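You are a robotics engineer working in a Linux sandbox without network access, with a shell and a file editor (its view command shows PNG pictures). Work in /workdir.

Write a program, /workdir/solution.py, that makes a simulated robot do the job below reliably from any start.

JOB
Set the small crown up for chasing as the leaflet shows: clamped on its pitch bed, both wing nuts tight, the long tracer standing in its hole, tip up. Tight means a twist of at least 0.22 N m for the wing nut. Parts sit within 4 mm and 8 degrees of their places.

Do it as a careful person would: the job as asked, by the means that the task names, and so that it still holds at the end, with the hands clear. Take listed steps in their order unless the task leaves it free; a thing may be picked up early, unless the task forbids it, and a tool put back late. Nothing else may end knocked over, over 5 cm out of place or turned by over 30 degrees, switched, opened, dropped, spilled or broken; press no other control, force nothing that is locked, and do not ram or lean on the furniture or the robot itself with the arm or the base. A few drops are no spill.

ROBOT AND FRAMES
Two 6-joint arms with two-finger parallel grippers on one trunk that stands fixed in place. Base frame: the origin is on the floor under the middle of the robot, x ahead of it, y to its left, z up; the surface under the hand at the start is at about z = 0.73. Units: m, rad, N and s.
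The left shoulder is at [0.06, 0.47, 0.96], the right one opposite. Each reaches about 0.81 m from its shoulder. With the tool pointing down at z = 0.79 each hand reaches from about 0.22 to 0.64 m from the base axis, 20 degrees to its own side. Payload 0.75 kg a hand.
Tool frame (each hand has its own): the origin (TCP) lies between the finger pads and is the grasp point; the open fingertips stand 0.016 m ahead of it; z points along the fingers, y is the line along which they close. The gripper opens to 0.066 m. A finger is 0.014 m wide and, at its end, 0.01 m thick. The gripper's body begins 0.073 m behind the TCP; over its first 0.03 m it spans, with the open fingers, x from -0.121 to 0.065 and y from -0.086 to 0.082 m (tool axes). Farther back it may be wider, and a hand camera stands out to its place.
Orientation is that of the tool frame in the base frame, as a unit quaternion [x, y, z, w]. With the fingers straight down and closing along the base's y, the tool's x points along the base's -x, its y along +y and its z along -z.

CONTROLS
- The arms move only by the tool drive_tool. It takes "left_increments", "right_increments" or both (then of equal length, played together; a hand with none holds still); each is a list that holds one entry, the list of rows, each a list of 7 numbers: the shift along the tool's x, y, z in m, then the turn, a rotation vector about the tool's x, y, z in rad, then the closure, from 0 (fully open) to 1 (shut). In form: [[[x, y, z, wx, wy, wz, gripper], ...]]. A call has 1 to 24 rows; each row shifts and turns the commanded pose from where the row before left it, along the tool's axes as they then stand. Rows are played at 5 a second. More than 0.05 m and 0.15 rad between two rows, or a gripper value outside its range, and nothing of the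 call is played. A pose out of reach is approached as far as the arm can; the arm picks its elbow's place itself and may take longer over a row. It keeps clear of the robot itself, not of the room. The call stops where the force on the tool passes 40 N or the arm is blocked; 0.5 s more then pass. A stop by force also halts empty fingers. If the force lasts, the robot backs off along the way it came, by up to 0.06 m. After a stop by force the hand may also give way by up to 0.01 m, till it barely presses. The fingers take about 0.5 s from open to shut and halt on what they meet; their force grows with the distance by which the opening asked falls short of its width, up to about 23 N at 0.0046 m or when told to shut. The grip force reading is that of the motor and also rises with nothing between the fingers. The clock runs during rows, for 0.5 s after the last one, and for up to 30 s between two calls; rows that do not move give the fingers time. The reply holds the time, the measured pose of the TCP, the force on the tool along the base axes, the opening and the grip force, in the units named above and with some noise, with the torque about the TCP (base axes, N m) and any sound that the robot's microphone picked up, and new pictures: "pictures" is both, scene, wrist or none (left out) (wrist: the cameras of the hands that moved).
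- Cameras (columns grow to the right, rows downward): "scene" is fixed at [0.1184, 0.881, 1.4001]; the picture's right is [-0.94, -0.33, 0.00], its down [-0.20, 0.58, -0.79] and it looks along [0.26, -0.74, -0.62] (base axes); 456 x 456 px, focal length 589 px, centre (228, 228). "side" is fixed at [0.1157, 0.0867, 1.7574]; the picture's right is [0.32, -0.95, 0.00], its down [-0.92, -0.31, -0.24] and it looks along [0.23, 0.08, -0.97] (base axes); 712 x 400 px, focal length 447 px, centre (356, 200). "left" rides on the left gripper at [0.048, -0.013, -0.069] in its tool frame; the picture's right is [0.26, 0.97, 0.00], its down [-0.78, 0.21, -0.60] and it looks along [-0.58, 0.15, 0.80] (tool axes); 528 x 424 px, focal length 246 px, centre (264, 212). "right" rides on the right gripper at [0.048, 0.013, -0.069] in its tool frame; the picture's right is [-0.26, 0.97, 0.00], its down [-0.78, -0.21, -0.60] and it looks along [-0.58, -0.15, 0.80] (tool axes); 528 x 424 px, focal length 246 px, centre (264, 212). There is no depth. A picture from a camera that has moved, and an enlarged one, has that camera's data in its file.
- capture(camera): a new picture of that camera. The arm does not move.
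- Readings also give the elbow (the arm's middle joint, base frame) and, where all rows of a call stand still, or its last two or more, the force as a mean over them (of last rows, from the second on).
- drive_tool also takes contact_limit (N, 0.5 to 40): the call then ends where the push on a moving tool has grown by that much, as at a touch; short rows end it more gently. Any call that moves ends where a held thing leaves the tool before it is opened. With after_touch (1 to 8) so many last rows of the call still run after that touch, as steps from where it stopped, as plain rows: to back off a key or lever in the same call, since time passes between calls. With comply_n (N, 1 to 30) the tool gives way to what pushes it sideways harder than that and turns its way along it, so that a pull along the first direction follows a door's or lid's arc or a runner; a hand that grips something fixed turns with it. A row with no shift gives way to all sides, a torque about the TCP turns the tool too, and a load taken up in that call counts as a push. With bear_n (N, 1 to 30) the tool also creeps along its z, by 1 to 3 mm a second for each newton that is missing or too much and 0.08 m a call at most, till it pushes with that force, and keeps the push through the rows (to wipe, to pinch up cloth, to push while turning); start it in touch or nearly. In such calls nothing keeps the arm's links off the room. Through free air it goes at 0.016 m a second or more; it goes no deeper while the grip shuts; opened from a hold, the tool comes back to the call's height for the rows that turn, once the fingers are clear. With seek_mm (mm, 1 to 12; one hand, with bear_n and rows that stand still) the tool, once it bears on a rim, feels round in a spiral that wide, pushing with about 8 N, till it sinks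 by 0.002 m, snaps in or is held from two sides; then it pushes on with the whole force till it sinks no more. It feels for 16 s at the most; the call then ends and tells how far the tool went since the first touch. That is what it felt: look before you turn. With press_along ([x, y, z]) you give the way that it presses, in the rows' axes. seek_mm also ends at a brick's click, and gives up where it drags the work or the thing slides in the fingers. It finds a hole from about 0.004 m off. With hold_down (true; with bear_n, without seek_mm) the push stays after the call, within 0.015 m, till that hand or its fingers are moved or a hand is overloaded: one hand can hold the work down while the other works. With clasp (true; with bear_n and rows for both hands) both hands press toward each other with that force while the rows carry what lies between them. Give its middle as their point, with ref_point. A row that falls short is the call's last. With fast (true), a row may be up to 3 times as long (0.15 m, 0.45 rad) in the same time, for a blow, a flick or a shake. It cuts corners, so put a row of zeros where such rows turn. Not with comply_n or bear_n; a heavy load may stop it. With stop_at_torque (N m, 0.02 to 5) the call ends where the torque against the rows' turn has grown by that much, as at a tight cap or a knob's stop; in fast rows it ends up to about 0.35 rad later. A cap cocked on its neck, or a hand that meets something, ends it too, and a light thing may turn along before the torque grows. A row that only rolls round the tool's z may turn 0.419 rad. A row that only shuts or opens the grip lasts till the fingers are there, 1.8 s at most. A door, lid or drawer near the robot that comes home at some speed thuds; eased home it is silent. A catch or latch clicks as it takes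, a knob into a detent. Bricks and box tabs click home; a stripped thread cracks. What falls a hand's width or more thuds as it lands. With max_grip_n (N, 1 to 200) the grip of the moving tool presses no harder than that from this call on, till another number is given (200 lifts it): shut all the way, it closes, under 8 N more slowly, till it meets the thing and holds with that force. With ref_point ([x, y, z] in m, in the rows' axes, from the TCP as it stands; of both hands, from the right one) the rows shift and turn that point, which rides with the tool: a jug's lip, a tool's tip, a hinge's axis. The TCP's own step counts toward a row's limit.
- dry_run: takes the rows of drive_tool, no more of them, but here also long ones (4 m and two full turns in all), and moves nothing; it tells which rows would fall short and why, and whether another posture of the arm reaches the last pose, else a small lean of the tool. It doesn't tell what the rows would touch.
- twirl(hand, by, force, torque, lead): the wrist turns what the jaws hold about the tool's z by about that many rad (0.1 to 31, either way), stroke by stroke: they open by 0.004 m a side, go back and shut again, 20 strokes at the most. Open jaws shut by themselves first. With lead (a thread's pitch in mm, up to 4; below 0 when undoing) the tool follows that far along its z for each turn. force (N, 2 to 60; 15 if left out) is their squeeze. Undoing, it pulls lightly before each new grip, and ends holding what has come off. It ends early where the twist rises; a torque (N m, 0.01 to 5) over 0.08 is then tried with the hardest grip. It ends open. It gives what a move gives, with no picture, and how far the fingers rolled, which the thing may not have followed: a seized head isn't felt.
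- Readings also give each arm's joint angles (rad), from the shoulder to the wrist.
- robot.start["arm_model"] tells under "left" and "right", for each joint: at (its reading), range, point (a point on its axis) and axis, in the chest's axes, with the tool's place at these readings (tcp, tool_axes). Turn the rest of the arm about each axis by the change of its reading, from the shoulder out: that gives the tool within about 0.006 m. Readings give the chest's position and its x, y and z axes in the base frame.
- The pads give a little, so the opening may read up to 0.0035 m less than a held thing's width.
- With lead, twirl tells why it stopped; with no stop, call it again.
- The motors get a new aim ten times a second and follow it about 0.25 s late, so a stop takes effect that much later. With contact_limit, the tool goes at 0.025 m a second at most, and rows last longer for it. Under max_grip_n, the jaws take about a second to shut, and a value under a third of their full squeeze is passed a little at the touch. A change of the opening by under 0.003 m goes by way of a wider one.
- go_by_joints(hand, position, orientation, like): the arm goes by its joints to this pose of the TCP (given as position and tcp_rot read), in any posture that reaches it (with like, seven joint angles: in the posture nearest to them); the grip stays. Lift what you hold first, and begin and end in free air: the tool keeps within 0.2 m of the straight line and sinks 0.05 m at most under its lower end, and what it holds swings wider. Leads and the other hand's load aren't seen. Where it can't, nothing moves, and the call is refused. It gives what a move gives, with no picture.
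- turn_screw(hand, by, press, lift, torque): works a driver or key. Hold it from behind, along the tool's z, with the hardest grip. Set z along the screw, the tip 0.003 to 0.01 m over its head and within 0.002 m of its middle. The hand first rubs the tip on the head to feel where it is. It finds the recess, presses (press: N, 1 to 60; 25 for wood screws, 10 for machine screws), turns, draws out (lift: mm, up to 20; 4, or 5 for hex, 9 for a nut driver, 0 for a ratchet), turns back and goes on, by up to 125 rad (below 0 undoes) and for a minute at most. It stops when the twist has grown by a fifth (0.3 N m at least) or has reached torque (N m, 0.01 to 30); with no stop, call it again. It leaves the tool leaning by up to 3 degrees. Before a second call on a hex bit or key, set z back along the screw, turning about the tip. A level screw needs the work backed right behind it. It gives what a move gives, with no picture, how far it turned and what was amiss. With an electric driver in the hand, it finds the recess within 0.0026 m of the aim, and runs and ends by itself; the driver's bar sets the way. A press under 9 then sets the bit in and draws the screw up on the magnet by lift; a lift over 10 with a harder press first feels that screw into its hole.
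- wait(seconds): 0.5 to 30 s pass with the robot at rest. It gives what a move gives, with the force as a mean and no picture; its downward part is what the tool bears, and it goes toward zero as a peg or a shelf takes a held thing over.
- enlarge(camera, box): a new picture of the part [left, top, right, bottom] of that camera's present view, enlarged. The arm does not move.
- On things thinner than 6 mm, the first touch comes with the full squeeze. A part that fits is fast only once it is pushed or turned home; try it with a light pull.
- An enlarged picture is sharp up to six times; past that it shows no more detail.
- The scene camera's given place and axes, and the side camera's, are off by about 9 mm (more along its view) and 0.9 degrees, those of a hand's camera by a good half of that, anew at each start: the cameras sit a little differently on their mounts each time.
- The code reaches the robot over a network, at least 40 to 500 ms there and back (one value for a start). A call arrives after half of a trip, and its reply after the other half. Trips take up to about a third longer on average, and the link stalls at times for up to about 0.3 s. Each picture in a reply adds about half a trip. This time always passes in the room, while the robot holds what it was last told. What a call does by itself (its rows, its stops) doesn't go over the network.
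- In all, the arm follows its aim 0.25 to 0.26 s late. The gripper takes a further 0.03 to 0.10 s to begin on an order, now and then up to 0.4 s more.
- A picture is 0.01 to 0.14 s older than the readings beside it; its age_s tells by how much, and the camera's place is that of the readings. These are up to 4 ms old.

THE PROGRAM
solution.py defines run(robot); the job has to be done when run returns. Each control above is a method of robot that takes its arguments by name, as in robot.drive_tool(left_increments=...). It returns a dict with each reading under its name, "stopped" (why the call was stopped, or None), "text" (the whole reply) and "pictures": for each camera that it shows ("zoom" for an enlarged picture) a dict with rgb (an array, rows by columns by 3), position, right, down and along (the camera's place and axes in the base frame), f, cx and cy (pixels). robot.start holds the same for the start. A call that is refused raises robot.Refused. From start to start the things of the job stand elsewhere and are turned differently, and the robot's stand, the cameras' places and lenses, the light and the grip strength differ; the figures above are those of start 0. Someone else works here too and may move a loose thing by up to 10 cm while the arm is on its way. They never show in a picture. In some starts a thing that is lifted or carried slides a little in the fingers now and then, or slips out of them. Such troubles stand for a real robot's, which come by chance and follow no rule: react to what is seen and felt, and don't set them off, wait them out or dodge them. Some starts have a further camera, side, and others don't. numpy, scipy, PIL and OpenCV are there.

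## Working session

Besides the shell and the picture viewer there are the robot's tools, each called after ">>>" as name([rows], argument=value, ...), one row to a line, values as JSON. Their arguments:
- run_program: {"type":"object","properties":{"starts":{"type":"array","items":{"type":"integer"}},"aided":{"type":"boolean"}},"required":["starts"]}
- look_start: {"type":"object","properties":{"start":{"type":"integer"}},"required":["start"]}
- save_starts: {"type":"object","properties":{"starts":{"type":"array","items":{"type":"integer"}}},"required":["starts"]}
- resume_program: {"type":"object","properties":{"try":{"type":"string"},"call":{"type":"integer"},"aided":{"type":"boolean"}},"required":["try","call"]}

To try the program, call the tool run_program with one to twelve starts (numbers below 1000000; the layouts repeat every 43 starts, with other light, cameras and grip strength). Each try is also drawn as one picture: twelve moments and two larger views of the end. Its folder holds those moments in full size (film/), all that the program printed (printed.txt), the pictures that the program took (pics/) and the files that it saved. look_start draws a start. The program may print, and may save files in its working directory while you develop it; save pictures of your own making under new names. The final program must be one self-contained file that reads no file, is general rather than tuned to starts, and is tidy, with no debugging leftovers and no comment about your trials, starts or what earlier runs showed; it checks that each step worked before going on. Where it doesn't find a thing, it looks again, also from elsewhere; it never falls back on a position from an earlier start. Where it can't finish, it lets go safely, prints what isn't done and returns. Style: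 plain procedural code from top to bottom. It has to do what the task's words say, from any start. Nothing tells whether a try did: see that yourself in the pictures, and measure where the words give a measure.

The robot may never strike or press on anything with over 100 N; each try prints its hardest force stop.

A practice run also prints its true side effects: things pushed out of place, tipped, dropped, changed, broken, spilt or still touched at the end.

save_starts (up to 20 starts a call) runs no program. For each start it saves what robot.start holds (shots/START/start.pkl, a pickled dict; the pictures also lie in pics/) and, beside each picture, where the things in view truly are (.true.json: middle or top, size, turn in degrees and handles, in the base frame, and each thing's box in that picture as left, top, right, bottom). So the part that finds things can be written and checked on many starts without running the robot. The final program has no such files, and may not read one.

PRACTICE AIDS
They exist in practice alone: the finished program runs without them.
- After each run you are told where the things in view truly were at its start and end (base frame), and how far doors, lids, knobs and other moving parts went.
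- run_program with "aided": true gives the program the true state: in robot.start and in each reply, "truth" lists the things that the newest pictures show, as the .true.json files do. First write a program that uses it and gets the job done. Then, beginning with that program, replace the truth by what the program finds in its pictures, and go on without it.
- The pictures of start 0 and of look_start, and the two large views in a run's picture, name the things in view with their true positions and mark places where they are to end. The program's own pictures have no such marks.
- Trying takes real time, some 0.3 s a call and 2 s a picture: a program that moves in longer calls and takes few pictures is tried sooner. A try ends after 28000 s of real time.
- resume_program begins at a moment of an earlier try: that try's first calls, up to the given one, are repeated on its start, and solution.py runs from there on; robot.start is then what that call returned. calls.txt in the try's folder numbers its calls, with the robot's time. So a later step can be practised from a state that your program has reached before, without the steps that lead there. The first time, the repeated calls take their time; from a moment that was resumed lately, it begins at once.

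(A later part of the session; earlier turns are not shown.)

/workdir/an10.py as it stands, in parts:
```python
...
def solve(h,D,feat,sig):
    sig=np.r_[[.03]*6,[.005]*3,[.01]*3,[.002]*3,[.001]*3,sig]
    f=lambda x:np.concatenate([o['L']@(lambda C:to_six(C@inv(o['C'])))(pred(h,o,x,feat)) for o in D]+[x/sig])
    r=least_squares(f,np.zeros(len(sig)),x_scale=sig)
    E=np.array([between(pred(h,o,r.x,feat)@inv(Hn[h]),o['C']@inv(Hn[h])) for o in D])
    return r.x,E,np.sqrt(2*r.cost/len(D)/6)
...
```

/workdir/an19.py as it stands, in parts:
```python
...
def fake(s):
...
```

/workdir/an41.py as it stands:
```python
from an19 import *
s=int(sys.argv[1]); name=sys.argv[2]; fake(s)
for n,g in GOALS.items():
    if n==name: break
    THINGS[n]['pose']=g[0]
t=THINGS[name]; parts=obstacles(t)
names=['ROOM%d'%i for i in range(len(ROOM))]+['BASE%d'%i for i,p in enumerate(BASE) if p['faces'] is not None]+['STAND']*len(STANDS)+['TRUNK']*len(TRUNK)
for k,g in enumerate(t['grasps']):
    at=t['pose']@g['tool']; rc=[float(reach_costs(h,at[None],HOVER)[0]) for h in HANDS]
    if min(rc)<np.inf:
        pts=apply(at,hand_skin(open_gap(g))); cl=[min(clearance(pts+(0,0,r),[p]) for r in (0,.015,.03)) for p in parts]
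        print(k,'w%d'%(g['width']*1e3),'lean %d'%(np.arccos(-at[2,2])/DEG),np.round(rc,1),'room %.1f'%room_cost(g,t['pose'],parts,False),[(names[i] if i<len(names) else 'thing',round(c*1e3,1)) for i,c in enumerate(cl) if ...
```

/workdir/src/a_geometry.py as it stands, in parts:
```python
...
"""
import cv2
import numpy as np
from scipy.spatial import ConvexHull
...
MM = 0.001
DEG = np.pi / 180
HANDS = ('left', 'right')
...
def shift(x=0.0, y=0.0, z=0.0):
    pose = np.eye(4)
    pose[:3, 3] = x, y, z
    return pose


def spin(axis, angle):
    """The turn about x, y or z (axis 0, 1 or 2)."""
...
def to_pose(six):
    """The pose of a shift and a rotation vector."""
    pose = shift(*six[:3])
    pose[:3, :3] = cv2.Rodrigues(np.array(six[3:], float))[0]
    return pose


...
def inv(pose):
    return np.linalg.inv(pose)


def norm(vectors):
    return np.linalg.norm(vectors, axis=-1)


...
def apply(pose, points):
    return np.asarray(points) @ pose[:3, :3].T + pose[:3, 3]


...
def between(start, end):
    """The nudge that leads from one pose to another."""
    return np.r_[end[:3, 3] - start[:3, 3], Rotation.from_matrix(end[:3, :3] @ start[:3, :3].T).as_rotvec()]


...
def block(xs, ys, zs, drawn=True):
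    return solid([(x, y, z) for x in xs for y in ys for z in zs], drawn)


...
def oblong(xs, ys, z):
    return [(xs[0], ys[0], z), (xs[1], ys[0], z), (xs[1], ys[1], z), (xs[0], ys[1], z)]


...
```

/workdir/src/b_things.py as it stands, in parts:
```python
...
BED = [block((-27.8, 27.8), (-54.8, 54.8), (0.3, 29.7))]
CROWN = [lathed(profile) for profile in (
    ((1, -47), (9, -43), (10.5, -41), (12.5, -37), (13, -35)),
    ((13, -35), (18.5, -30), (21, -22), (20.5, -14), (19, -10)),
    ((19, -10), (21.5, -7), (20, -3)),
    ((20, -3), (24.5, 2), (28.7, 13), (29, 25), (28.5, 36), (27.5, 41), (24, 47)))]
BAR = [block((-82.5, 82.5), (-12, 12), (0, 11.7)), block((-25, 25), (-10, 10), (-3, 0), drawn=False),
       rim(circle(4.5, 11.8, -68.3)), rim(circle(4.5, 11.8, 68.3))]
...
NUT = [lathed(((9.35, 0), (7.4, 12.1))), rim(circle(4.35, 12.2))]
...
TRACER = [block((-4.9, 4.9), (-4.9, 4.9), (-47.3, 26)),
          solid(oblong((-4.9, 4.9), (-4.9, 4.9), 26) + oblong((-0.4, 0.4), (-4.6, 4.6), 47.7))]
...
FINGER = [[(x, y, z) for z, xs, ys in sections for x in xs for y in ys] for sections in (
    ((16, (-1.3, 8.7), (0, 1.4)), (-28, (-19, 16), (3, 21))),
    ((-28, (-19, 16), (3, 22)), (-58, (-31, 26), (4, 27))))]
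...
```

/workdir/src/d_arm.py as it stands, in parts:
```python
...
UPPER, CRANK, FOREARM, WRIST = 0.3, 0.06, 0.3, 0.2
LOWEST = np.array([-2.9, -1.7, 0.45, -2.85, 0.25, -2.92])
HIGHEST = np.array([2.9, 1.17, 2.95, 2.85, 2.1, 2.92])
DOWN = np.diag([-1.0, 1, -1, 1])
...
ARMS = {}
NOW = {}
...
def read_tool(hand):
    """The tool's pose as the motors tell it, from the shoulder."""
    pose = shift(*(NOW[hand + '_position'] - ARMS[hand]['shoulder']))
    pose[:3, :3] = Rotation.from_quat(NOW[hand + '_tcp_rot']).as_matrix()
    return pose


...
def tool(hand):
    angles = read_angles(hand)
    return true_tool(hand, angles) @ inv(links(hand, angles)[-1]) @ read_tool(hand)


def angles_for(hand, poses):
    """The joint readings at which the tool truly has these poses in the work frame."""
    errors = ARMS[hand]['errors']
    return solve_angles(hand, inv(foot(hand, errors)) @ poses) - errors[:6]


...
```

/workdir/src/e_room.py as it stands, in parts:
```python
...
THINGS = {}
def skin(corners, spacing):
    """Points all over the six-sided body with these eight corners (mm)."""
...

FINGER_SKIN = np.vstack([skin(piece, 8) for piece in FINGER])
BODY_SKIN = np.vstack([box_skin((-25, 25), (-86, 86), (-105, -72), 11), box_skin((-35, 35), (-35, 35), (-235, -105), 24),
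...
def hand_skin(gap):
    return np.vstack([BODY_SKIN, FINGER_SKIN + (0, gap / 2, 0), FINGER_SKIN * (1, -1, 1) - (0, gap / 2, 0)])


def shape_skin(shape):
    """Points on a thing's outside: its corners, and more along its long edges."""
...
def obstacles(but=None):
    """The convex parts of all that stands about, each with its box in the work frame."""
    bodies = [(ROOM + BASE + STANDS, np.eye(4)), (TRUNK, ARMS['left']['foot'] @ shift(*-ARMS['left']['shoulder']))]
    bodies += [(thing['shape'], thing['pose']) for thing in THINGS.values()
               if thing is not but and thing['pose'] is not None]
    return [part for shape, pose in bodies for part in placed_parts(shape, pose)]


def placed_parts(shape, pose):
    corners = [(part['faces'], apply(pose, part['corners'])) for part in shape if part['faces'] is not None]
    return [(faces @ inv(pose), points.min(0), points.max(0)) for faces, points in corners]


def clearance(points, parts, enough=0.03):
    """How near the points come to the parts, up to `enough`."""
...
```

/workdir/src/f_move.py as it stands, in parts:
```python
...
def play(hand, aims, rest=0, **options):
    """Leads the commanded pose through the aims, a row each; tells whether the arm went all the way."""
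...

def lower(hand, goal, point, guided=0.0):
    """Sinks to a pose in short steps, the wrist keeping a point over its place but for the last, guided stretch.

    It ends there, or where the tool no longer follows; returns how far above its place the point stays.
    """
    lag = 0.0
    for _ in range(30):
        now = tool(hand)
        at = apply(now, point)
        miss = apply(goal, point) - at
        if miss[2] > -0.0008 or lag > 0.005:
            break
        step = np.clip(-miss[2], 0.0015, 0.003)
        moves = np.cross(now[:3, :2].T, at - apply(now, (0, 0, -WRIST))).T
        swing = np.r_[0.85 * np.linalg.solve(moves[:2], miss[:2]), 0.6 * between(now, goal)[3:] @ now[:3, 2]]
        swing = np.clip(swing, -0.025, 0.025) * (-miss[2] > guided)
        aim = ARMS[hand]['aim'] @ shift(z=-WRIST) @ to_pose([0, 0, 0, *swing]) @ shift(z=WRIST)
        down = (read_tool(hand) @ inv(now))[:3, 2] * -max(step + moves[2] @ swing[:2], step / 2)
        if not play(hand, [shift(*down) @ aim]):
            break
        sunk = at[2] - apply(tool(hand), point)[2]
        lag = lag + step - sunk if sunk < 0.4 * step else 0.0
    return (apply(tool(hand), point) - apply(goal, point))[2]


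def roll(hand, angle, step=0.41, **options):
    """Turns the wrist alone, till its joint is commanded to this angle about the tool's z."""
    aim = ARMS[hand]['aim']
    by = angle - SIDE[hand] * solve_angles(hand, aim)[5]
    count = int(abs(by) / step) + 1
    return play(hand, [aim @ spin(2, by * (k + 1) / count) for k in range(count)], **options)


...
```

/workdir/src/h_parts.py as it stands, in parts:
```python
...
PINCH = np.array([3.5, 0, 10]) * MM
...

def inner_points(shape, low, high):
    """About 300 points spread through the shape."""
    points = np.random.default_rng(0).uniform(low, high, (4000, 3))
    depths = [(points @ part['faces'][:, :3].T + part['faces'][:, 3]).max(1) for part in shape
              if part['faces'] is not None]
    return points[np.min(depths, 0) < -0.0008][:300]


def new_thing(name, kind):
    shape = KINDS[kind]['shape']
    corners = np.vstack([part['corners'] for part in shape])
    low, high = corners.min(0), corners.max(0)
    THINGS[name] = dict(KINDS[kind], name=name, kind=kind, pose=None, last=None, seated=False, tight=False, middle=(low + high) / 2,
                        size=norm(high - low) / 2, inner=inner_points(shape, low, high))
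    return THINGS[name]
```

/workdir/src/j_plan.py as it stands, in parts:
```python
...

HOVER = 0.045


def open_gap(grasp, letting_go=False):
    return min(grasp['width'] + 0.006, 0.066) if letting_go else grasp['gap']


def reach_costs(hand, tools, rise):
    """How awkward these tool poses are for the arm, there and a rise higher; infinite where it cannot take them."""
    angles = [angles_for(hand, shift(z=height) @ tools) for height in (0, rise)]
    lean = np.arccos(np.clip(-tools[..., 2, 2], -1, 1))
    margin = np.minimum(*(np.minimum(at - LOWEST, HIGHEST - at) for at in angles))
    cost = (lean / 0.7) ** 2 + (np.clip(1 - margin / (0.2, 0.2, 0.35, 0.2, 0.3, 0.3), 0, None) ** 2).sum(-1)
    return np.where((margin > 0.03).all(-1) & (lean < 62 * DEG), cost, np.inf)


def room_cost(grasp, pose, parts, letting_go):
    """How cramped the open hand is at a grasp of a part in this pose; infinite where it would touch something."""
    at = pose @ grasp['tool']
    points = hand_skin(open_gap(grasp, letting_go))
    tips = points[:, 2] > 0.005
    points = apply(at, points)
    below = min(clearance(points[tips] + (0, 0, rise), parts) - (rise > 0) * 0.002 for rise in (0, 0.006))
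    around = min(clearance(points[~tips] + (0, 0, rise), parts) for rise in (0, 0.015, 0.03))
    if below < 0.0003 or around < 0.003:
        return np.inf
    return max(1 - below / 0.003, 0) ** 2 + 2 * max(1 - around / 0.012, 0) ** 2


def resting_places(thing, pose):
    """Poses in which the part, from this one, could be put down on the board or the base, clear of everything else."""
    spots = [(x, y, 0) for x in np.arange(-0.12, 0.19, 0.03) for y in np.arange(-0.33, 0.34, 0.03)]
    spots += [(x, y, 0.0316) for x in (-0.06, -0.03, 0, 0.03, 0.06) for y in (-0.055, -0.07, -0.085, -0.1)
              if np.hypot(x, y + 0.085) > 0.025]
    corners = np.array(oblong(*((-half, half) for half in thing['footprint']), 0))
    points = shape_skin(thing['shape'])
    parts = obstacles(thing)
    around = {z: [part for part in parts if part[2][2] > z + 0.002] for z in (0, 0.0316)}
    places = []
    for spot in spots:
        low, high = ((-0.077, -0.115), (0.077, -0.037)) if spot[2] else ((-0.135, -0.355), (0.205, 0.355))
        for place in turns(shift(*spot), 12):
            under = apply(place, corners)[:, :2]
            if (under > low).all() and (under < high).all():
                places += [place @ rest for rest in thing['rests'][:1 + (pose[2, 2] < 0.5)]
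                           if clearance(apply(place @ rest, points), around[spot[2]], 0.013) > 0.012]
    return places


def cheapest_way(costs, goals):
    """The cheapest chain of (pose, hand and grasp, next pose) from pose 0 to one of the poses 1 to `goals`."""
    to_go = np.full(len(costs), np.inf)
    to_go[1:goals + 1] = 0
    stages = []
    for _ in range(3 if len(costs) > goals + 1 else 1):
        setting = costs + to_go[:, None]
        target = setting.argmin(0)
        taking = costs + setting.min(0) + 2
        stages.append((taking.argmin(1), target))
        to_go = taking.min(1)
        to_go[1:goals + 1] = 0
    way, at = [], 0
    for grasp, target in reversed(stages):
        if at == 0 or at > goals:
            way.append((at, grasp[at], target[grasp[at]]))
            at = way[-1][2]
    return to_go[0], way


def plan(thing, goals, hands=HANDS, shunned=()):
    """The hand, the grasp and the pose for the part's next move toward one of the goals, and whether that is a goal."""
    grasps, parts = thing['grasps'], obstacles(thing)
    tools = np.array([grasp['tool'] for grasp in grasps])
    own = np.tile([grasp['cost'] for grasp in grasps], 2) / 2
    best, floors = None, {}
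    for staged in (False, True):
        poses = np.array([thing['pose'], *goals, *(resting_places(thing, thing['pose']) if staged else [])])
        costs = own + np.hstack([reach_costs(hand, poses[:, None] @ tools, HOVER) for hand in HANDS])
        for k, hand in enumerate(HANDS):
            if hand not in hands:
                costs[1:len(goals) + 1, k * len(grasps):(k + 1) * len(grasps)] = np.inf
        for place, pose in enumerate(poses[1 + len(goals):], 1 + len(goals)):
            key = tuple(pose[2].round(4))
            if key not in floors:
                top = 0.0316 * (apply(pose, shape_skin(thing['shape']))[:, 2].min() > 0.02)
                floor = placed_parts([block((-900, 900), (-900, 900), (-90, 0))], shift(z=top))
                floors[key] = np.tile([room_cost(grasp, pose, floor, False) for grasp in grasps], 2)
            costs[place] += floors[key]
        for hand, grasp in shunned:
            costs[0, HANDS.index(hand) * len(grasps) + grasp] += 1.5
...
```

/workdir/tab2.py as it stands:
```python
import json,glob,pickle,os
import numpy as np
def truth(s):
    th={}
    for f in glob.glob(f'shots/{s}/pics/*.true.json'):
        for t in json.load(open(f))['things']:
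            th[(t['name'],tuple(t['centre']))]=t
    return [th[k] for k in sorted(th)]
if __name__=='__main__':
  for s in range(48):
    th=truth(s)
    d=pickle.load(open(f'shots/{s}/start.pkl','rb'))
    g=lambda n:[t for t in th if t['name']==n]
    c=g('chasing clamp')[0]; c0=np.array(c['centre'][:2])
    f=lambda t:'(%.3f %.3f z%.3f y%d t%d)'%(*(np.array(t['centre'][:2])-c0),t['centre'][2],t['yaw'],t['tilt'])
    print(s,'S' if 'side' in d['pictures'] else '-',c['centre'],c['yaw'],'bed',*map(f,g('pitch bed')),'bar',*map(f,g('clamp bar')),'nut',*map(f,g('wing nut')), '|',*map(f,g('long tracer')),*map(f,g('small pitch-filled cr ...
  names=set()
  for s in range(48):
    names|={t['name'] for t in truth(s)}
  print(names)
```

```bash
cd /workdir && cp -r src src_bak6 && python3 - <<'EOF'
import re
def sub(path, old, new):
    s=open(path).read(); assert s.count(old)==1, (path, old, s.count(old)); open(path,'w').write(s.replace(old,new))
sub('src/e_room.py', "FINGER_SKIN = np.vstack([skin(piece, 8) for piece in FINGER])",
"""FINGER_SKIN = np.vstack([skin([(x, y, z) for z, xs, ys in ((16, (-7, 7), (0, 10)), (-28, (-19, 16), (0, 21)))
                               for x in xs for y in ys], 8), skin(FINGER[1], 8)])""")
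s=open('src/f_move.py').read()
a=s.index('def lower('); b=s.index('def roll(')
s=s[:a]+'''def swung(aim, turn):
    """The commanded pose turned at the wrist, whose joints follow small steps far better than those of the arm."""
    return aim @ shift(z=-WRIST) @ to_pose([0, 0, 0, *turn]) @ shift(z=WRIST)


def wiggle(hand):
    """Leads the fingertips round a small circle, so that a part that presses on a rim finds its way in."""
    aim, angles = ARMS[hand]['aim'], np.arange(0, 541, 60) * DEG
    play(hand, [swung(aim, (0.012 * np.cos(angle), 0.012 * np.sin(angle), 0)) for angle in angles] + [aim])


def lower(hand, goal, point, guided=0.0, wiggle_over=np.inf):
    """Sinks to a pose in short steps, the wrist keeping a point over its place but for the last, guided stretch.

    It ends there, or where the tool presses on something; returns how far above its place the point stays.
    """
    lag, drags, wiggles = 0.0, [], 2
    for _ in range(40):
        now = tool(hand)
        at = apply(now, point)
        miss = apply(goal, point) - at
        push = NOW[hand + '_force'][2] - (np.median(drags) if drags else 3)
        stalled = lag > 0.03 or (lag > 0.003 and push > 4.5) or (lag > 0 and push > 10)
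        if miss[2] > -0.0008 or (stalled and not (wiggles and wiggle_over < -miss[2] < guided + 0.008)):
            break
        if stalled:
            wiggles -= 1
            wiggle(hand)
            lag = max(lag - (at - apply(tool(hand), point))[2], 0)
            continue
        step = np.clip(-miss[2], 0.0015, 0.003)
        moves = np.cross(now[:3, :2].T, at - apply(now, (0, 0, -WRIST))).T
        turn = np.r_[0.85 * np.linalg.solve(moves[:2], miss[:2]), 0.6 * between(now, goal)[3:] @ now[:3, 2]]
        turn = np.clip(turn, -0.025, 0.025) * (-miss[2] > guided)
        if not play(hand, [raised(hand, swung(ARMS[hand]['aim'], turn), -max(step + moves[2] @ turn[:2], step / 2))]):
            lag = 0.0
            break
        sunk = at[2] - apply(tool(hand), point)[2]
        lag = lag + step - sunk if sunk < 0.4 * step else 0.0
        drags += [NOW[hand + '_force'][2]] * (lag == 0)
    height = (apply(tool(hand), point) - apply(goal, point))[2]
    if lag > 0.003:
        play(hand, [raised(hand, ARMS[hand]['aim'], lag - 0.001)])
    return height


def raised(hand, aim, by):
    """The commanded pose shifted so that the tool truly goes straight up."""
    return shift(*(read_tool(hand) @ inv(tool(hand)))[:3, 2] * by) @ aim


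'''+s[b:]
s=s.replace("drags += [NOW[hand + '_force'][2]] * (lag == 0)","if lag == 0:\n            drags.append(NOW[hand + '_force'][2])")
open('src/f_move.py','w').write(s)

s=open('src/h_parts.py').read()
a=s.index('PINCH = '); b=s.index('def inner_points')
s=s[:a]+'''PINCH = np.array([0, 0, 10]) * MM
ALONG_X = spin(2, 90 * DEG) @ DOWN
LYING = spin(1, 90 * DEG)
TIPPED = spin(0, 99 * DEG)


def pinches(point, way, width, lean, cost=0.0, slack=20, flips=(0, 180), deep=10, step=10):
    """Grasps at a point of a part (mm), the fingertips reaching no more than `deep` below it.

    `way` turns the upright tool into the part's frame; from there it leans in the fingers' plane, up to `lean` degrees.
    """
    grasps = []
    for angle in np.arange(-lean, lean + 1, step) * DEG:
        back = max(6 * np.cos(angle) + 7 * abs(np.sin(angle)) - deep, 0)
        frame = shift(*np.array(point) * MM) @ way @ shift(z=-back * MM) @ spin(1, angle)
        grasps += [dict(tool=frame @ spin(2, flip * DEG) @ shift(*-PINCH), width=width * MM, cost=cost,
                        gap=min(width + slack, 66) * MM) for flip in flips]
    return grasps


def turns(pose, count):
    return [pose @ spin(2, 2 * np.pi * k / count) for k in range(count)]


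BED_GRASPS = pinches((0, 0, 22), ALONG_X, 55.6, 50) + pinches((0, -8, 22), ALONG_X, 55.6, 20, 0.3)
CROWN_GRASPS = pinches((0, 0, 14), LYING, 57.5, 40)
BAR_GRASPS = (pinches((-34, 0, 6.5), DOWN, 24, 50, flips=[0], deep=7.5)
              + pinches((34, 0, 6.5), DOWN, 24, 50, flips=[180], deep=7.5)
              + pinches((0, 0, 6.5), DOWN, 24, 40, 1.5, deep=7.5)
              + pinches((-62, 0, 6.5), DOWN, 24, 40, 2.5, 14, deep=7.5)
              + pinches((62, 0, 6.5), DOWN, 24, 40, 2.5, 14, deep=7.5))
NUT_GRASPS = (pinches((0, 0, 17), ALONG_X, 40.8, 50, slack=16)
              + pinches((0, 0, 8.5), DOWN, 17.5, 50, 0.5, 16, deep=7)
              + pinches((0, 0, 8.5), spin(2, 22 * DEG) @ DOWN, 17.5, 45, 1.2, deep=7, step=15)
              + pinches((0, 0, 8.5), spin(2, -22 * DEG) @ DOWN, 17.5, 45, 1.2, deep=7, step=15)
              + pinches((0, 0, 17), inv(TIPPED) @ ALONG_X, 40.8, 55, 0.8, 12, deep=5.2)
              + pinches((0, 0, 6), inv(TIPPED) @ DOWN, 12.1, 30, 2, 26, deep=7, step=15))
TRACER_GRASPS = (pinches((0, 0, -2), LYING, 9.8, 55, deep=3.6, step=5)
                 + pinches((0, 0, 18), LYING, 9.8, 40, 2, 14, deep=3.6, step=20)
                 + pinches((0, 0, -30), LYING, 9.8, 40, 2, 14, deep=3.6, step=20))

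# rests: how a part lies on a flat top; perches: how on its stands; footprint: the half sizes of what it stands on;
# sure: the score from which a fit counts as the part; mouth: how far over its place it meets what it is set into;
# foot: its point that goes in first; play: how far over its place it may be let go; marks: the points that have to be
# within the leeway of their places.
KINDS = {
    'bed': dict(shape=BED, colour='pitch', grasps=BED_GRASPS, rests=[np.eye(4)], perches=[], footprint=(0.028, 0.055),
                sure=0.5, zoom=4, mouth=0.008, foot=(0, 0, 0), play=0.004,
                marks=oblong((-0.028, 0.028), (-0.055, 0.055), 0), leeway=0.0038),
    'crown': dict(shape=CROWN, colour='silver', grasps=CROWN_GRASPS, rests=[shift(z=0.0265) @ spin(1, 80 * DEG)],
                  perches=[shift(z=0.035) @ LYING], footprint=(0.05, 0.05), sure=0.45, zoom=1, mouth=0.012,
                  foot=(0, 0, 0), play=0.005, marks=[(0, 0, -0.025), (0, 0, 0.025)], leeway=0.0035),
    'bar': dict(shape=BAR, colour='wood', grasps=BAR_GRASPS, rests=[shift(z=0.003)], perches=[shift(z=0.012)],
                footprint=(0.03, 0.012), sure=0.55, zoom=4, mouth=0.021, foot=(0, 0, 0), play=0.005,
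                marks=[(-0.068, 0, 0), (0.068, 0, 0)], leeway=0.003),
    'nut': dict(shape=NUT, colour='brass', grasps=NUT_GRASPS, rests=[np.eye(4), shift(z=0.0092) @ TIPPED], perches=[],
                footprint=(0.012, 0.012), sure=0.48, zoom=4, mouth=0.002, foot=(0, 0, 0), play=0.001,
                marks=[(0, 0, 0)], leeway=0.0026),
    'tracer': dict(shape=TRACER, colour='steel', grasps=TRACER_GRASPS, rests=[shift(z=0.0049) @ LYING],
                   perches=[shift(z=0.019) @ LYING], footprint=(0.047, 0.005), sure=0.48, zoom=4, mouth=0.021,
                   foot=(0, 0, -0.047), play=0.008, marks=[(0, 0, -0.02)], leeway=0.004),
}


'''+s[b:]
s=s.replace("""    THINGS[name] = dict(KINDS[kind], name=name, kind=kind, pose=None, last=None, seated=False, tight=False, middle=(low + high) / 2,
                        size=norm(high - low) / 2, inner=inner_points(shape, low, high))""",
"""    THINGS[name] = dict(KINDS[kind], name=name, kind=kind, pose=None, last=None, seated=False,
                        middle=(low + high) / 2, size=norm(high - low) / 2, inner=inner_points(shape, low, high))""")
open('src/h_parts.py','w').write(s)
EOF
(time python3 an19.py 0 3 6 18 26 36 42) 2>&1 | cut -c1-200
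```

```text
0 [0.367, 0.202]
   bed  | l w55 l10>10 c2.4 0.1s
   crown  | l w57 l20>20 c2.7 0.1s
   bar  | l w24 l10>10 c2.4 0.0s
   nut1  | l w40 l0>0 c2.0 0.0s
   nut2  | r w17 l20>20 c6.1 @[-60, -100, 32] | l w40 l0>0 c2.0 3.3s
   tracer  | r w9 l5>5 c7.3 @[-90, -300, 5] | r w9 l40>50 c4.9 2.4s
3 [0.417, 0.052]
   bed  | l w55 l10>10 c2.4 0.1s
   crown  | l w57 l10>10 c2.8 0.1s
   bar  | r w24 l0>0 c4.1 @[-30, -70, 35] | l w24 l0>0 c2.0 1.8s
   nut1  | r w40 l40>40 c4.2 0.0s
   nut2  | r w17 l30>30 c4.2 0.1s
   tracer  | r w9 l0>0 c7.2 @[-90, -300, 5] | r w9 l40>50 c4.9 3.5s
6 [0.417, 0.052]
   bed  | l w55 l10>10 c2.4 0.1s
   crown  | l w57 l10>10 c2.8 0.1s
   bar  | r w24 l0>0 c4.0 @[-30, -70, 35] | l w24 l0>0 c2.0 1.9s
   nut1  | r w17 l0>0 c4.7 @[-60, -70, 32] | l w40 l10>10 c2.1 3.2s
   nut2  NONE 2.9s
   tracer  | r w9 l0>0 c7.2 @[-90, -300, 5] | r w9 l40>50 c4.9 2.9s
18 [0.417, -0.048]
   bed  | l w55 l0>0 c7.7 @[60, 240, 0] | l w55 l50>50 c5.7 1.9s
   crown  | l w57 l10>10 c3.1 0.0s
   bar  | r w24 l20>20 c3.3 0.0s
   nut1  | r w40 l20>20 c2.8 0.0s
   nut2  | r w40 l44>54 c6.0 5.6s
   tracer  | r w9 l0>0 c7.2 @[-30, -85, 37] | r w9 l40>50 c4.9 3.1s
26 [0.367, 0.002]
   bed  | l w55 l10>10 c2.5 0.1s
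   crown  | l w57 l10>10 c2.8 0.1s
   bar  NONE 1.2s
   nut1  | r w40 l20>20 c2.8 0.0s
   nut2  | r w40 l10>10 c2.2 0.0s
   tracer  | r w9 l0>0 c7.2 @[-30, -85, 37] | r w9 l40>50 c4.9 2.5s
36 [0.367, 0.002]
   bed  | l w55 l10>10 c2.5 0.1s
   crown  | l w57 l10>10 c2.8 0.1s
   bar  | r w24 l10>10 c2.2 0.0s
   nut1  | r w40 l20>20 c2.8 0.0s
   nut2  NONE 4.3s
   tracer  | r w9 l0>0 c7.2 @[-30, -85, 37] | r w9 l40>50 c4.9 3.2s
42 [0.417, -0.048]
   bed  | l w55 l0>0 c7.7 @[60, 240, 0] | l w55 l50>50 c5.7 2.0s
   crown  | l w57 l10>10 c3.1 0.0s
   bar  | r w24 l0>0 c2.2 0.0s
   nut1  | r w40 l20>20 c2.7 0.0s
   nut2  | r w40 l20>20 c2.5 0.0s
   tracer  | r w9 l0>0 c7.2 @[-30, -85, 37] | r w9 l40>50 c4.9 2.7s

real	0m51.777s
user	0m50.749s
sys	0m1.516s
```

```bash
cd /workdir && echo 6; python3 an41.py 6 nut2 | cut -c1-150 | head -30; echo 26; python3 an41.py 26 bar | cut -c1-150| head -30; echo 36;  python3 an41.py 36 nut2 | cut -c1-150 | head -50
```

```text
6
58 w17 lean 45 [2.3 inf] room inf [('ROOM0', np.float64(1.5)), ('ROOM5', np.float64(0.4)), ('BASE0', np.float64(-4.2)), ('thing', np.float64(-1.8)), (
26
20 w24 lean 40 [1.5 inf] room inf [('ROOM0', np.float64(2.0)), ('ROOM5', np.float64(-0.9)), ('BASE0', np.float64(-4.1)), ('BASE9', np.float64(2.6))]
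72 w24 lean 29 [1.3 inf] room inf [('ROOM0', np.float64(2.0)), ('ROOM5', np.float64(-2.1)), ('BASE0', np.float64(-2.1)), ('BASE8', np.float64(-1.7)), 
73 w24 lean 29 [0.8 inf] room inf [('ROOM0', np.float64(2.0)), ('ROOM5', np.float64(1.0)), ('BASE0', np.float64(-1.0)), ('BASE8', np.float64(-3.1))]
74 w24 lean 40 [1.4 inf] room inf [('ROOM0', np.float64(2.0)), ('ROOM5', np.float64(-2.8)), ('BASE0', np.float64(-9.8)), ('BASE1', np.float64(0.3)), (
75 w24 lean 40 [1.4 inf] room inf [('ROOM0', np.float64(2.0)), ('ROOM5', np.float64(-1.1)), ('BASE0', np.float64(-4.1)), ('BASE7', np.float64(-2.2)), 
36
16 w40 lean 29 [inf 0.6] room inf [('BASE0', np.float64(-1.8)), ('thing', np.float64(0.8))]
17 w40 lean 29 [inf 0.6] room inf [('BASE0', np.float64(-0.9)), ('thing', np.float64(0.6))]
18 w40 lean 40 [inf 1.2] room inf [('BASE0', np.float64(-9.4))]
19 w40 lean 40 [inf 1.2] room inf [('BASE0', np.float64(-1.9))]
20 w40 lean 50 [inf 2.2] room inf [('ROOM0', np.float64(-12.7)), ('ROOM1', np.float64(2.3)), ('BASE0', np.float64(-10.5)), ('BASE1', np.float64(-3.4))
21 w40 lean 50 [inf 2.2] room inf [('BASE0', np.float64(-10.0)), ('thing', np.float64(-2.8))]
36 w17 lean 19 [0.3 inf] room inf [('ROOM0', np.float64(1.5)), ('ROOM5', np.float64(-1.6)), ('BASE8', np.float64(-1.7)), ('BASE9', np.float64(2.0)), (
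37 w17 lean 19 [0.3 inf] room inf [('ROOM0', np.float64(1.5)), ('ROOM5', np.float64(-1.4)), ('BASE8', np.float64(-1.7)), ('BASE9', np.float64(2.2)), (
38 w17 lean 29 [0.6 inf] room inf [('ROOM0', np.float64(1.5)), ('ROOM5', np.float64(-5.2)), ('BASE0', np.float64(2.0)), ('BASE8', np.float64(-5.6)), (
39 w17 lean 29 [0.6 inf] room inf [('ROOM0', np.float64(1.5)), ('ROOM5', np.float64(-5.2)), ('BASE8', np.float64(-5.6)), ('BASE9', np.float64(-1.8)), 
40 w17 lean 40 [1.3 inf] room inf [('ROOM0', np.float64(1.5)), ('ROOM5', np.float64(-4.5)), ('BASE0', np.float64(-9.3)), ('BASE1', np.float64(-0.2)), 
41 w17 lean 40 [1.3 inf] room inf [('ROOM0', np.float64(1.5)), ('ROOM5', np.float64(-4.5)), ('BASE0', np.float64(-4.6)), ('BASE8', np.float64(-6.4)), 
42 w17 lean 50 [1.9 inf] room inf [('ROOM0', np.float64(-19.0)), ('ROOM1', np.float64(-4.0)), ('ROOM5', np.float64(-5.0)), ('BASE0', np.float64(-11.7)
43 w17 lean 50 [1.9 inf] room inf [('ROOM0', np.float64(1.5)), ('ROOM5', np.float64(-5.0)), ('BASE0', np.float64(-10.7)), ('BASE1', np.float64(1.7)), 
54 w17 lean 29 [0.6 inf] room inf [('ROOM0', np.float64(1.5)), ('ROOM5', np.float64(-2.2)), ('BASE0', np.float64(3.0)), ('BASE8', np.float64(-2.5)), (
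55 w17 lean 29 [0.6 inf] room inf [('ROOM0', np.float64(1.5)), ('ROOM5', np.float64(-5.5)), ('BASE8', np.float64(-7.1)), ('BASE9', np.float64(-3.2)), 
56 w17 lean 45 [1.3 inf] room inf [('ROOM0', np.float64(-5.6)), ('ROOM5', np.float64(-1.7)), ('BASE0', np.float64(-11.1)), ('BASE1', np.float64(-3.2))
57 w17 lean 45 [1.3 inf] room inf [('ROOM0', np.float64(1.5)), ('ROOM5', np.float64(-1.7)), ('BASE0', np.float64(-10.4)), ('BASE7', np.float64(1.2)), 
67 w17 lean 14 [0.4 inf] room inf [('ROOM0', np.float64(1.5)), ('ROOM5', np.float64(-5.4)), ('BASE8', np.float64(-5.7)), ('BASE9', np.float64(-1.9)), 
69 w17 lean 29 [0.6 inf] room inf [('ROOM0', np.float64(1.5)), ('ROOM5', np.float64(-5.2)), ('BASE8', np.float64(-5.5)), ('BASE9', np.float64(-1.7)), 
72 w40 lean 44 [inf 1.7] room inf [('ROOM0', np.float64(2.8)), ('BASE0', np.float64(-11.7)), ('BASE1', np.float64(-2.8))]
73 w40 lean 44 [inf 1.7] room inf [('BASE0', np.float64(-5.7))]
74 w40 lean 54 [inf 2.3] room inf [('ROOM0', np.float64(-23.9)), ('ROOM1', np.float64(-8.9)), ('BASE0', np.float64(-10.7)), ('BASE1', np.float64(-3.3)
75 w40 lean 54 [inf 2.3] room inf [('BASE0', np.float64(-10.5)), ('BASE1', np.float64(0.4)), ('thing', np.float64(-4.6))]
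```

```bash
cd /workdir && python3 - <<'EOF'
s=open('src/h_parts.py').read()
a=s.index('def pinches'); b=s.index('# rests: how')
s=s[:a]+'''def pinches(point, way, width, lean, cost=0.0, slack=20, deep=16, step=10, flips=(0, 180), swings=(0,), squares=False):
    """Grasps at a point of a part (mm), the open fingertips reaching no more than `deep` below it.

    `way` turns the upright tool into the part's frame. From there it leans in the fingers' plane by up to `lean`
    degrees and swings across it. 'approach' is the tool's pose on the lying part and 'tool' that on the held one; they
    differ where flat sides square the part in the fingers.
    """
    gap, grasps = min(width + slack, 66), []
    tips = np.array(oblong((-7, 7), (-gap / 2 - 10, gap / 2 + 10), 6))
    for angle, swing, flip in itertools.product(range(-lean, lean + 1, step), swings, flips):
        turn = spin(1, angle * DEG) @ spin(0, swing * DEG)
        frame = shift(*np.array(point) * MM) @ way @ shift(z=min(deep - apply(turn, tips)[:, 2].max(), 0) * MM) @ turn
        grip = spin(2, flip * DEG) @ shift(*-PINCH)
        grasps.append(dict(approach=frame @ grip, tool=frame @ spin(0, -swing * squares * DEG) @ grip,
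                           width=width * MM, gap=gap * MM, cost=cost))
    return grasps


def turns(pose, count):
    return [pose @ spin(2, 2 * np.pi * k / count) for k in range(count)]


BED_GRASPS = [*pinches((0, 0, 22), ALONG_X, 55.6, 50),
              *pinches((0, -8, 22), ALONG_X, 55.6, 20, 0.3),
              *pinches((0, 0, 17), ALONG_X, 55.6, 40, 3, step=20, swings=(-10, 10), squares=True)]
CROWN_GRASPS = [*pinches((0, 0, 14), LYING, 57.5, 40),
                *pinches((0, 0, 14), LYING, 57.5, 40, 2, step=20, swings=(-15, 15))]
BAR_GRASPS = [*pinches((-34, 0, 6.5), DOWN, 24, 50, deep=7.5, flips=[0]),
              *pinches((34, 0, 6.5), DOWN, 24, 50, deep=7.5, flips=[180]),
              *pinches((0, 0, 6.5), DOWN, 24, 40, 1.5, deep=7.5),
              *(grasp for x in (-60, 60) for grasp in pinches((x, 0, 6.5), DOWN, 24, 40, 2.5, 14, 7.5, 20)),
              *(grasp for x in (-45, 0, 45)
                for grasp in pinches((x, 0, 6.5), DOWN, 24, 30, 3, 11, 8, 15, swings=(-11, 11), squares=True))]
NUT_GRASPS = [*pinches((0, 0, 17), ALONG_X, 40.8, 50, 0, 16),
              *pinches((0, 0, 16), ALONG_X, 40.8, 45, 2, 12, 14.5, 15, swings=(-14, 14)),
              *pinches((0, 0, 8.5), DOWN, 17.5, 50, 0.5, 16, 7),
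              *(grasp for yaw in (-22, 22)
                for grasp in pinches((0, 0, 8.5), spin(2, yaw * DEG) @ DOWN, 17.5, 45, 1.2, 20, 7, 15)),
              *pinches((0, 0, 8.5), DOWN, 17.5, 45, 2.5, 10, 7, 15, swings=(-12, 12)),
              *pinches((0, 0, 17), inv(TIPPED) @ ALONG_X, 40.8, 55, 0.8, 12, 5.2),
              *pinches((0, 0, 6), inv(TIPPED) @ DOWN, 12.1, 30, 2, 26, 7, 15)]
TRACER_GRASPS = [*pinches((0, 0, -2), LYING, 9.8, 55, deep=3.6, step=5),
                 *(grasp for z in (-30, 18) for grasp in pinches((0, 0, z), LYING, 9.8, 40, 2, 14, 3.6, 20))]

'''+s[b:]
open('src/h_parts.py','w').write(s)
def sub(path, old, new):
    s=open(path).read(); assert s.count(old)==1, (path, old, s.count(old)); open(path,'w').write(s.replace(old,new))
sub('src/a_geometry.py','import cv2\n','import itertools\n\nimport cv2\n')
s=open('src/j_plan.py').read()
a=s.index('def room_cost'); b=s.index('def resting_places')
s=s[:a]+'''def room_cost(pose, gap, parts):
    """How cramped the open hand is in this pose and on its way there; infinite where it would touch something."""
    points = hand_skin(gap)
    tips = points[:, 2] > 0.005
    points = apply(pose, points)
    below = min(clearance(points[tips] + (0, 0, rise), parts) - (rise > 0) * 0.002 for rise in (0, 0.006, 0.02))
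    around = min(clearance(points[~tips] + (0, 0, rise), parts) for rise in (0, 0.015, 0.03))
    if below < 0.0003 or around < 0.003:
        return np.inf
    return max(1 - below / 0.003, 0) ** 2 + 2 * max(1 - around / 0.012, 0) ** 2


'''+s[b:]
a=s.index('def cheapest_way')
s=s[:a]+'''def cheapest_way(costs, goals):
    """The cheapest chain of (pose, hand and grasp, next pose) from pose 0 to one of the poses 1 to `goals`."""
    to_go = np.full(len(costs), np.inf)
    to_go[1:goals + 1] = 0
    stages = []
    for _ in range(3 if len(costs) > goals + 1 else 1):
        setting = costs + to_go[:, None]
        setting[0] = np.inf
        target = setting.argmin(0)
        taking = costs + setting.min(0) + MOVE_COST
        stages.append((taking.argmin(1), target))
        to_go = taking.min(1)
        to_go[1:goals + 1] = 0
    way, at = [], 0
    for grasp, target in reversed(stages):
        if at == 0 or at > goals:
            way.append((at, grasp[at], target[grasp[at]]))
            at = way[-1][2]
    return to_go[0], way


def floor_costs(thing, places):
    """How cramped each grasp is, in each of these resting places, by the top that the part rests on alone."""
    costs, points = {}, shape_skin(thing['shape'])
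    for pose in places:
        if tuple(pose[2].round(4)) not in costs:
            top = shift(z=BASE_TOP * (apply(pose, points)[:, 2].min() > 0.02))
            floor = placed_parts([block((-900, 900), (-900, 900), (-90, 0))], top)
            costs[tuple(pose[2].round(4))] = [room_cost(pose @ grasp['tool'], grasp['gap'], floor)
                                              if grasp['cost'] < 2 else np.inf for grasp in thing['grasps']]
    return [costs[tuple(pose[2].round(4))] for pose in places]


def plan(thing, goals, hands=HANDS, shunned=()):
    """The hand, the grasp and the pose for the part's next move toward one of the goals, and whether that is a goal."""
    grasps, parts, best = thing['grasps'], obstacles(thing), None
    for staged in (False, True):
        places = resting_places(thing, thing['pose']) if staged else []
        poses = np.array([thing['pose'], *goals, *places])
        tools = poses[:, None] @ np.array([grasp['tool'] for grasp in grasps])
        tools[0] = [thing['pose'] @ grasp['approach'] for grasp in grasps]
        rooms = np.array([[0.0] * len(grasps)] * (1 + len(goals)) + floor_costs(thing, places))
        costs = np.stack([reach_costs(hand, tools) + rooms + [grasp['cost'] / 2 for grasp in grasps]
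                          for hand in HANDS], 1)
        costs[1:len(goals) + 1, [hand not in hands for hand in HANDS]] = np.inf
        for hand, grasp in shunned:
            costs[0, HANDS.index(hand), grasp] += 1.5
        known = set()
        for _ in range(1500):
            cost, way = cheapest_way(costs.reshape(len(poses), -1), len(goals))
            new = {(pose, k % len(grasps)) for start, k, end in way for pose in (start, end)} - known
            if not new or cost == np.inf:
                break
            known |= new
            for pose, k in new:
                room = room_cost(tools[pose, k], open_gap(grasps[k], 0 < pose <= len(goals)), parts)
                costs[pose, :, k] += max(room - rooms[pose, k], 0)
        if cost < np.inf and not new:
            _, k, end = way[0]
            best = dict(hand=HANDS[k // len(grasps)], grasp=k % len(grasps), pose=poses[end], last=end <= len(goals),
                        cost=cost)
            if cost < 2 * MOVE_COST + 0.3:
                break
    return best
'''
s=s.replace('HOVER = 0.045\n','HOVER, MOVE_COST, BASE_TOP = 0.045, 3.0, 0.0316\n')
s=s.replace('''def reach_costs(hand, tools, rise):
    """How awkward these tool poses are for the arm, there and a rise higher; infinite where it cannot take them."""
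    angles = [angles_for(hand, shift(z=height) @ tools) for height in (0, rise)]''','''def reach_costs(hand, tools):
    """How awkward these tool poses, and the hovers over them, are for the arm; infinite where it cannot take them."""
    angles = [angles_for(hand, shift(z=height) @ tools) for height in (0, HOVER)]''')
s=s.replace('0.0316) for x in','BASE_TOP) for x in').replace('for z in (0, 0.0316)','for z in (0, BASE_TOP)')
s=s.replace("""[room_cost(pose @ grasp['tool'], grasp['gap'], floor)
                                              if grasp['cost'] < 2 else np.inf for grasp in thing['grasps']]""","""[room_cost(pose @ grasp['tool'], grasp['gap'], floor)
                                              for grasp in thing['grasps']]""")
open('src/j_plan.py','w').write(s)
s=open('an41.py').read()
s=s.replace("g['tool']","g['approach']").replace("at[None],HOVER","at[None]").replace("room_cost(g,t['pose'],parts,False)","room_cost(at,g['gap'],parts)").replace("round(c*1e3,1)","round(float(c)*1e3,1)")
open('an41.py','w').write(s)
EOF
(time python3 an19.py 0 3 6 18 26 36 42) 2>&1 | cut -c1-200
```

```text
0 [0.367, 0.202]
   bed  | l w55 l10>10 c3.4 0.2s
   crown  | l w57 l20>20 c3.7 0.1s
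   bar  | l w24 l10>10 c3.4 0.0s
   nut1  | l w40 l0>0 c3.0 0.1s
   nut2  | r w17 l20>20 c8.1 @[-60, -100, 32] | l w40 l0>0 c3.0 5.2s
   tracer  | r w9 l5>5 c9.3 @[-90, -300, 5] | r w9 l40>50 c5.9 2.0s
3 [0.417, 0.052]
   bed  | l w55 l10>10 c3.4 0.2s
   crown  | l w57 l10>10 c3.8 0.2s
   bar  | r w24 l0>0 c6.1 @[-30, -70, 35] | l w24 l0>0 c3.0 2.4s
   nut1  | r w40 l40>40 c5.2 0.1s
   nut2  | r w17 l30>30 c5.2 0.1s
   tracer  | r w9 l0>0 c9.2 @[-90, -300, 5] | r w9 l40>50 c5.9 1.9s
6 [0.417, 0.052]
   bed  | l w55 l10>10 c3.4 0.1s
   crown  | l w57 l10>10 c3.8 0.1s
   bar  | r w24 l0>0 c6.0 @[-30, -70, 35] | l w24 l0>0 c3.0 2.6s
   nut1  | r w17 l0>0 c6.7 @[-60, -70, 32] | l w40 l10>10 c3.1 6.0s
   nut2  NONE 4.7s
   tracer  | r w9 l0>0 c9.2 @[-90, -300, 5] | r w9 l40>50 c5.9 1.8s
18 [0.417, -0.048]
   bed  | l w55 l0>0 c9.7 @[60, 240, 0] | l w55 l50>50 c6.7 3.3s
   crown  | l w57 l10>10 c4.1 0.1s
   bar  | r w24 l20>20 c4.3 0.1s
   nut1  | r w40 l20>20 c3.8 0.1s
   nut2  | r w40 l44>54 c7.0 9.8s
   tracer  | r w9 l0>0 c9.2 @[-30, -85, 37] | r w9 l40>50 c5.9 1.8s
26 [0.367, 0.002]
   bed  | l w55 l10>10 c3.5 0.2s
   crown  | l w57 l10>10 c3.8 0.1s
   bar  | r w24 l15>15 c6.7 2.0s
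   nut1  | r w40 l20>20 c3.8 0.1s
   nut2  | r w40 l10>10 c3.2 0.1s
   tracer  | r w9 l0>0 c9.2 @[-30, -85, 37] | r w9 l40>50 c5.9 1.8s
36 [0.367, 0.002]
   bed  | l w55 l10>10 c3.5 0.1s
   crown  | l w57 l10>10 c3.8 0.1s
   bar  | r w24 l10>10 c3.2 0.0s
   nut1  | r w40 l20>20 c3.8 0.1s
   nut2  NONE 7.2s
   tracer  | r w9 l0>0 c9.2 @[-30, -85, 37] | r w9 l40>50 c5.9 2.0s
42 [0.417, -0.048]
   bed  | l w55 l0>0 c9.7 @[60, 240, 0] | l w55 l50>50 c6.7 3.3s
   crown  | l w57 l10>10 c4.1 0.1s
   bar  | r w24 l0>0 c3.2 0.1s
   nut1  | r w40 l20>20 c3.7 0.1s
   nut2  | r w40 l20>20 c3.5 0.1s
   tracer  | r w9 l0>0 c9.2 @[-30, -85, 37] | r w9 l40>50 c5.9 1.7s

real	1m3.046s
user	1m0.186s
sys	0m3.063s
```

```bash
cd /workdir && echo 6; python3 an41.py 6 nut2 | cut -c1-170 | head -12;  echo 36;  python3 an41.py 36 nut2 | awk '$4<36' | cut -c1-170 | head -40; cat > an43.py <<'EOF'
from an19 import *
fake(6); t=THINGS['nut2']
for k,g in enumerate(t['grasps']):
    at=t['pose']@g['approach']
    a=angles_for('right',np.array([at,shift(z=HOVER)@at])); m=np.minimum(a-LOWEST,HIGHEST-a).min(0)
    if m.min()>-.1: print(k,g['width'],g['cost'],round(np.arccos(-at[2,2])/DEG),m.round(2))
EOF
python3 an43.py
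```

```text
6
72 w17 lean 45 [2.3 inf] room inf [('ROOM0', 1.5), ('ROOM5', 0.4), ('BASE0', -4.2), ('thing', -1.8), ('thing', -0.5), ('thing', -0.5)]
102 w17 lean 46 [2.3 inf] room inf [('ROOM0', 1.5), ('ROOM5', 0.2), ('BASE0', -5.4), ('BASE8', -0.1), ('thing', -5.7), ('thing', -1.2), ('thing', 1.3)]
103 w17 lean 46 [2.3 inf] room inf [('ROOM0', -8.4), ('ROOM5', -4.7), ('BASE0', -11.5), ('BASE1', -4.0), ('BASE7', -1.6), ('BASE8', -5.2), ('BASE9', -1.2), ('thing', -5.7
36
16 w40 lean 29 [inf 0.6] room inf [('BASE0', -1.8), ('thing', 0.8)]
17 w40 lean 29 [inf 0.6] room inf [('BASE0', -0.9), ('thing', 0.6)]
26 w40 lean 32 [0.7 inf] room inf [('ROOM0', 1.5), ('ROOM5', -2.7), ('BASE8', -3.0), ('BASE9', 0.8), ('thing', -5.6), ('thing', -0.5)]
27 w40 lean 32 [0.7 inf] room inf [('ROOM0', 1.5), ('ROOM5', -0.8), ('BASE8', -1.1), ('BASE9', 2.8), ('thing', -3.6)]
30 w40 lean 20 [0.3 inf] room inf [('ROOM0', 1.5), ('ROOM5', -3.9), ('BASE0', 1.5), ('BASE8', -4.1), ('BASE9', -0.3), ('thing', -5.8), ('thing', -3.7), ('thing', 1.1), ('
31 w40 lean 20 [0.3 inf] room inf [('ROOM0', 1.5), ('ROOM5', -3.9), ('BASE0', 2.2), ('BASE8', -4.1), ('BASE9', -0.3), ('thing', -5.8), ('thing', -3.7), ('thing', 1.1), ('
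34 w40 lean 14 [0.6 inf] room inf [('ROOM0', 1.5), ('ROOM5', -3.1), ('BASE0', -0.0), ('BASE8', -3.4), ('BASE9', 0.4), ('thing', -5.2), ('thing', 1.1), ('thing', 2.1), ('t
35 w40 lean 14 [0.6 inf] room inf [('ROOM0', 1.5), ('ROOM5', -3.1), ('BASE0', 0.8), ('BASE8', -3.4), ('BASE9', 0.4), ('thing', -5.2), ('thing', 1.1), ('thing', 2.1), ('th
43 w40 lean 32 [inf 0.7] room inf [('ROOM0', 1.5), ('ROOM5', -2.6), ('BASE0', -5.0), ('BASE8', -2.9), ('BASE9', 0.9), ('thing', -5.8), ('thing', 2.1), ('thing', 2.7), ('t
64 w17 lean 19 [0.3 inf] room inf [('ROOM0', 1.5), ('ROOM5', -1.6), ('BASE8', -1.7), ('BASE9', 2.0), ('thing', -4.9), ('thing', -1.1), ('thing', -22.8), ('thing', -2.5), 
65 w17 lean 19 [0.3 inf] room inf [('ROOM0', 1.5), ('ROOM5', -1.4), ('BASE8', -1.7), ('BASE9', 2.2), ('thing', -5.4), ('thing', -0.9), ('thing', 2.4), ('thing', 1.5)]
66 w17 lean 29 [0.6 inf] room inf [('ROOM0', 1.5), ('ROOM5', -5.2), ('BASE0', 2.0), ('BASE8', -5.6), ('BASE9', -1.8), ('thing', -5.6), ('thing', -0.9), ('thing', -12.7), 
67 w17 lean 29 [0.6 inf] room inf [('ROOM0', 1.5), ('ROOM5', -5.2), ('BASE8', -5.6), ('BASE9', -1.8), ('thing', -5.5), ('thing', -2.0), ('thing', -2.4), ('thing', 2.9), (
81 w17 lean 14 [0.4 inf] room inf [('ROOM0', 1.5), ('ROOM5', -5.4), ('BASE8', -5.7), ('BASE9', -1.9), ('thing', -5.5), ('thing', -3.5), ('thing', 1.6), ('thing', 1.6)]
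83 w17 lean 29 [0.6 inf] room inf [('ROOM0', 1.5), ('ROOM5', -5.2), ('BASE8', -5.5), ('BASE9', -1.7), ('thing', -5.5), ('thing', -2.3), ('thing', 1.2), ('thing', -0.3)]
96 w17 lean 29 [0.6 inf] room inf [('ROOM0', 1.5), ('ROOM5', -2.2), ('BASE0', 3.0), ('BASE8', -2.5), ('BASE9', 1.3), ('thing', -5.3), ('thing', -1.2), ('thing', -12.7), (
97 w17 lean 29 [0.6 inf] room inf [('ROOM0', 1.5), ('ROOM5', -5.5), ('BASE8', -7.1), ('BASE9', -3.2), ('thing', -5.5), ('thing', -0.1), ('thing', -2.0), ('thing', 2.9)]
117 w17 lean 19 [0.3 inf] room inf [('ROOM0', 1.5), ('ROOM5', -3.3), ('BASE8', -6.5), ('BASE9', -1.4), ('thing', -4.9), ('thing', -1.9), ('thing', -0.5), ('thing', -0.9)]
120 w17 lean 32 [1.5 inf] room inf [('ROOM0', 1.5), ('ROOM5', -4.6), ('BASE0', 1.8), ('BASE8', -6.8), ('BASE9', -3.0), ('thing', -5.2), ('thing', 2.8), ('thing', -8.8), (
121 w17 lean 32 [0.8 inf] room inf [('ROOM0', 1.5), ('ROOM5', -4.6), ('BASE8', -6.8), ('BASE9', -3.0), ('thing', -5.1), ('thing', -3.7), ('thing', -0.4), ('thing', -1.1)]
122 w17 lean 32 [0.7 inf] room inf [('ROOM0', 1.5), ('ROOM5', -4.9), ('BASE0', -0.5), ('BASE8', -6.2), ('BASE9', -2.3), ('thing', -5.8), ('thing', 2.4), ('thing', -13.8),
123 w17 lean 32 [0.7 inf] room inf [('ROOM0', 1.5), ('ROOM5', -4.9), ('BASE8', -6.2), ('BASE9', -2.3), ('thing', -5.1), ('thing', 2.8), ('thing', 2.8), ('thing', 2.2), ('
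24 0.040799999999999996 2 47 [2.24 0.03 0.41 2.27 0.17 1.92]
25 0.040799999999999996 2 47 [2.24 0.03 0.41 2.27 0.17 0.7 ]
```

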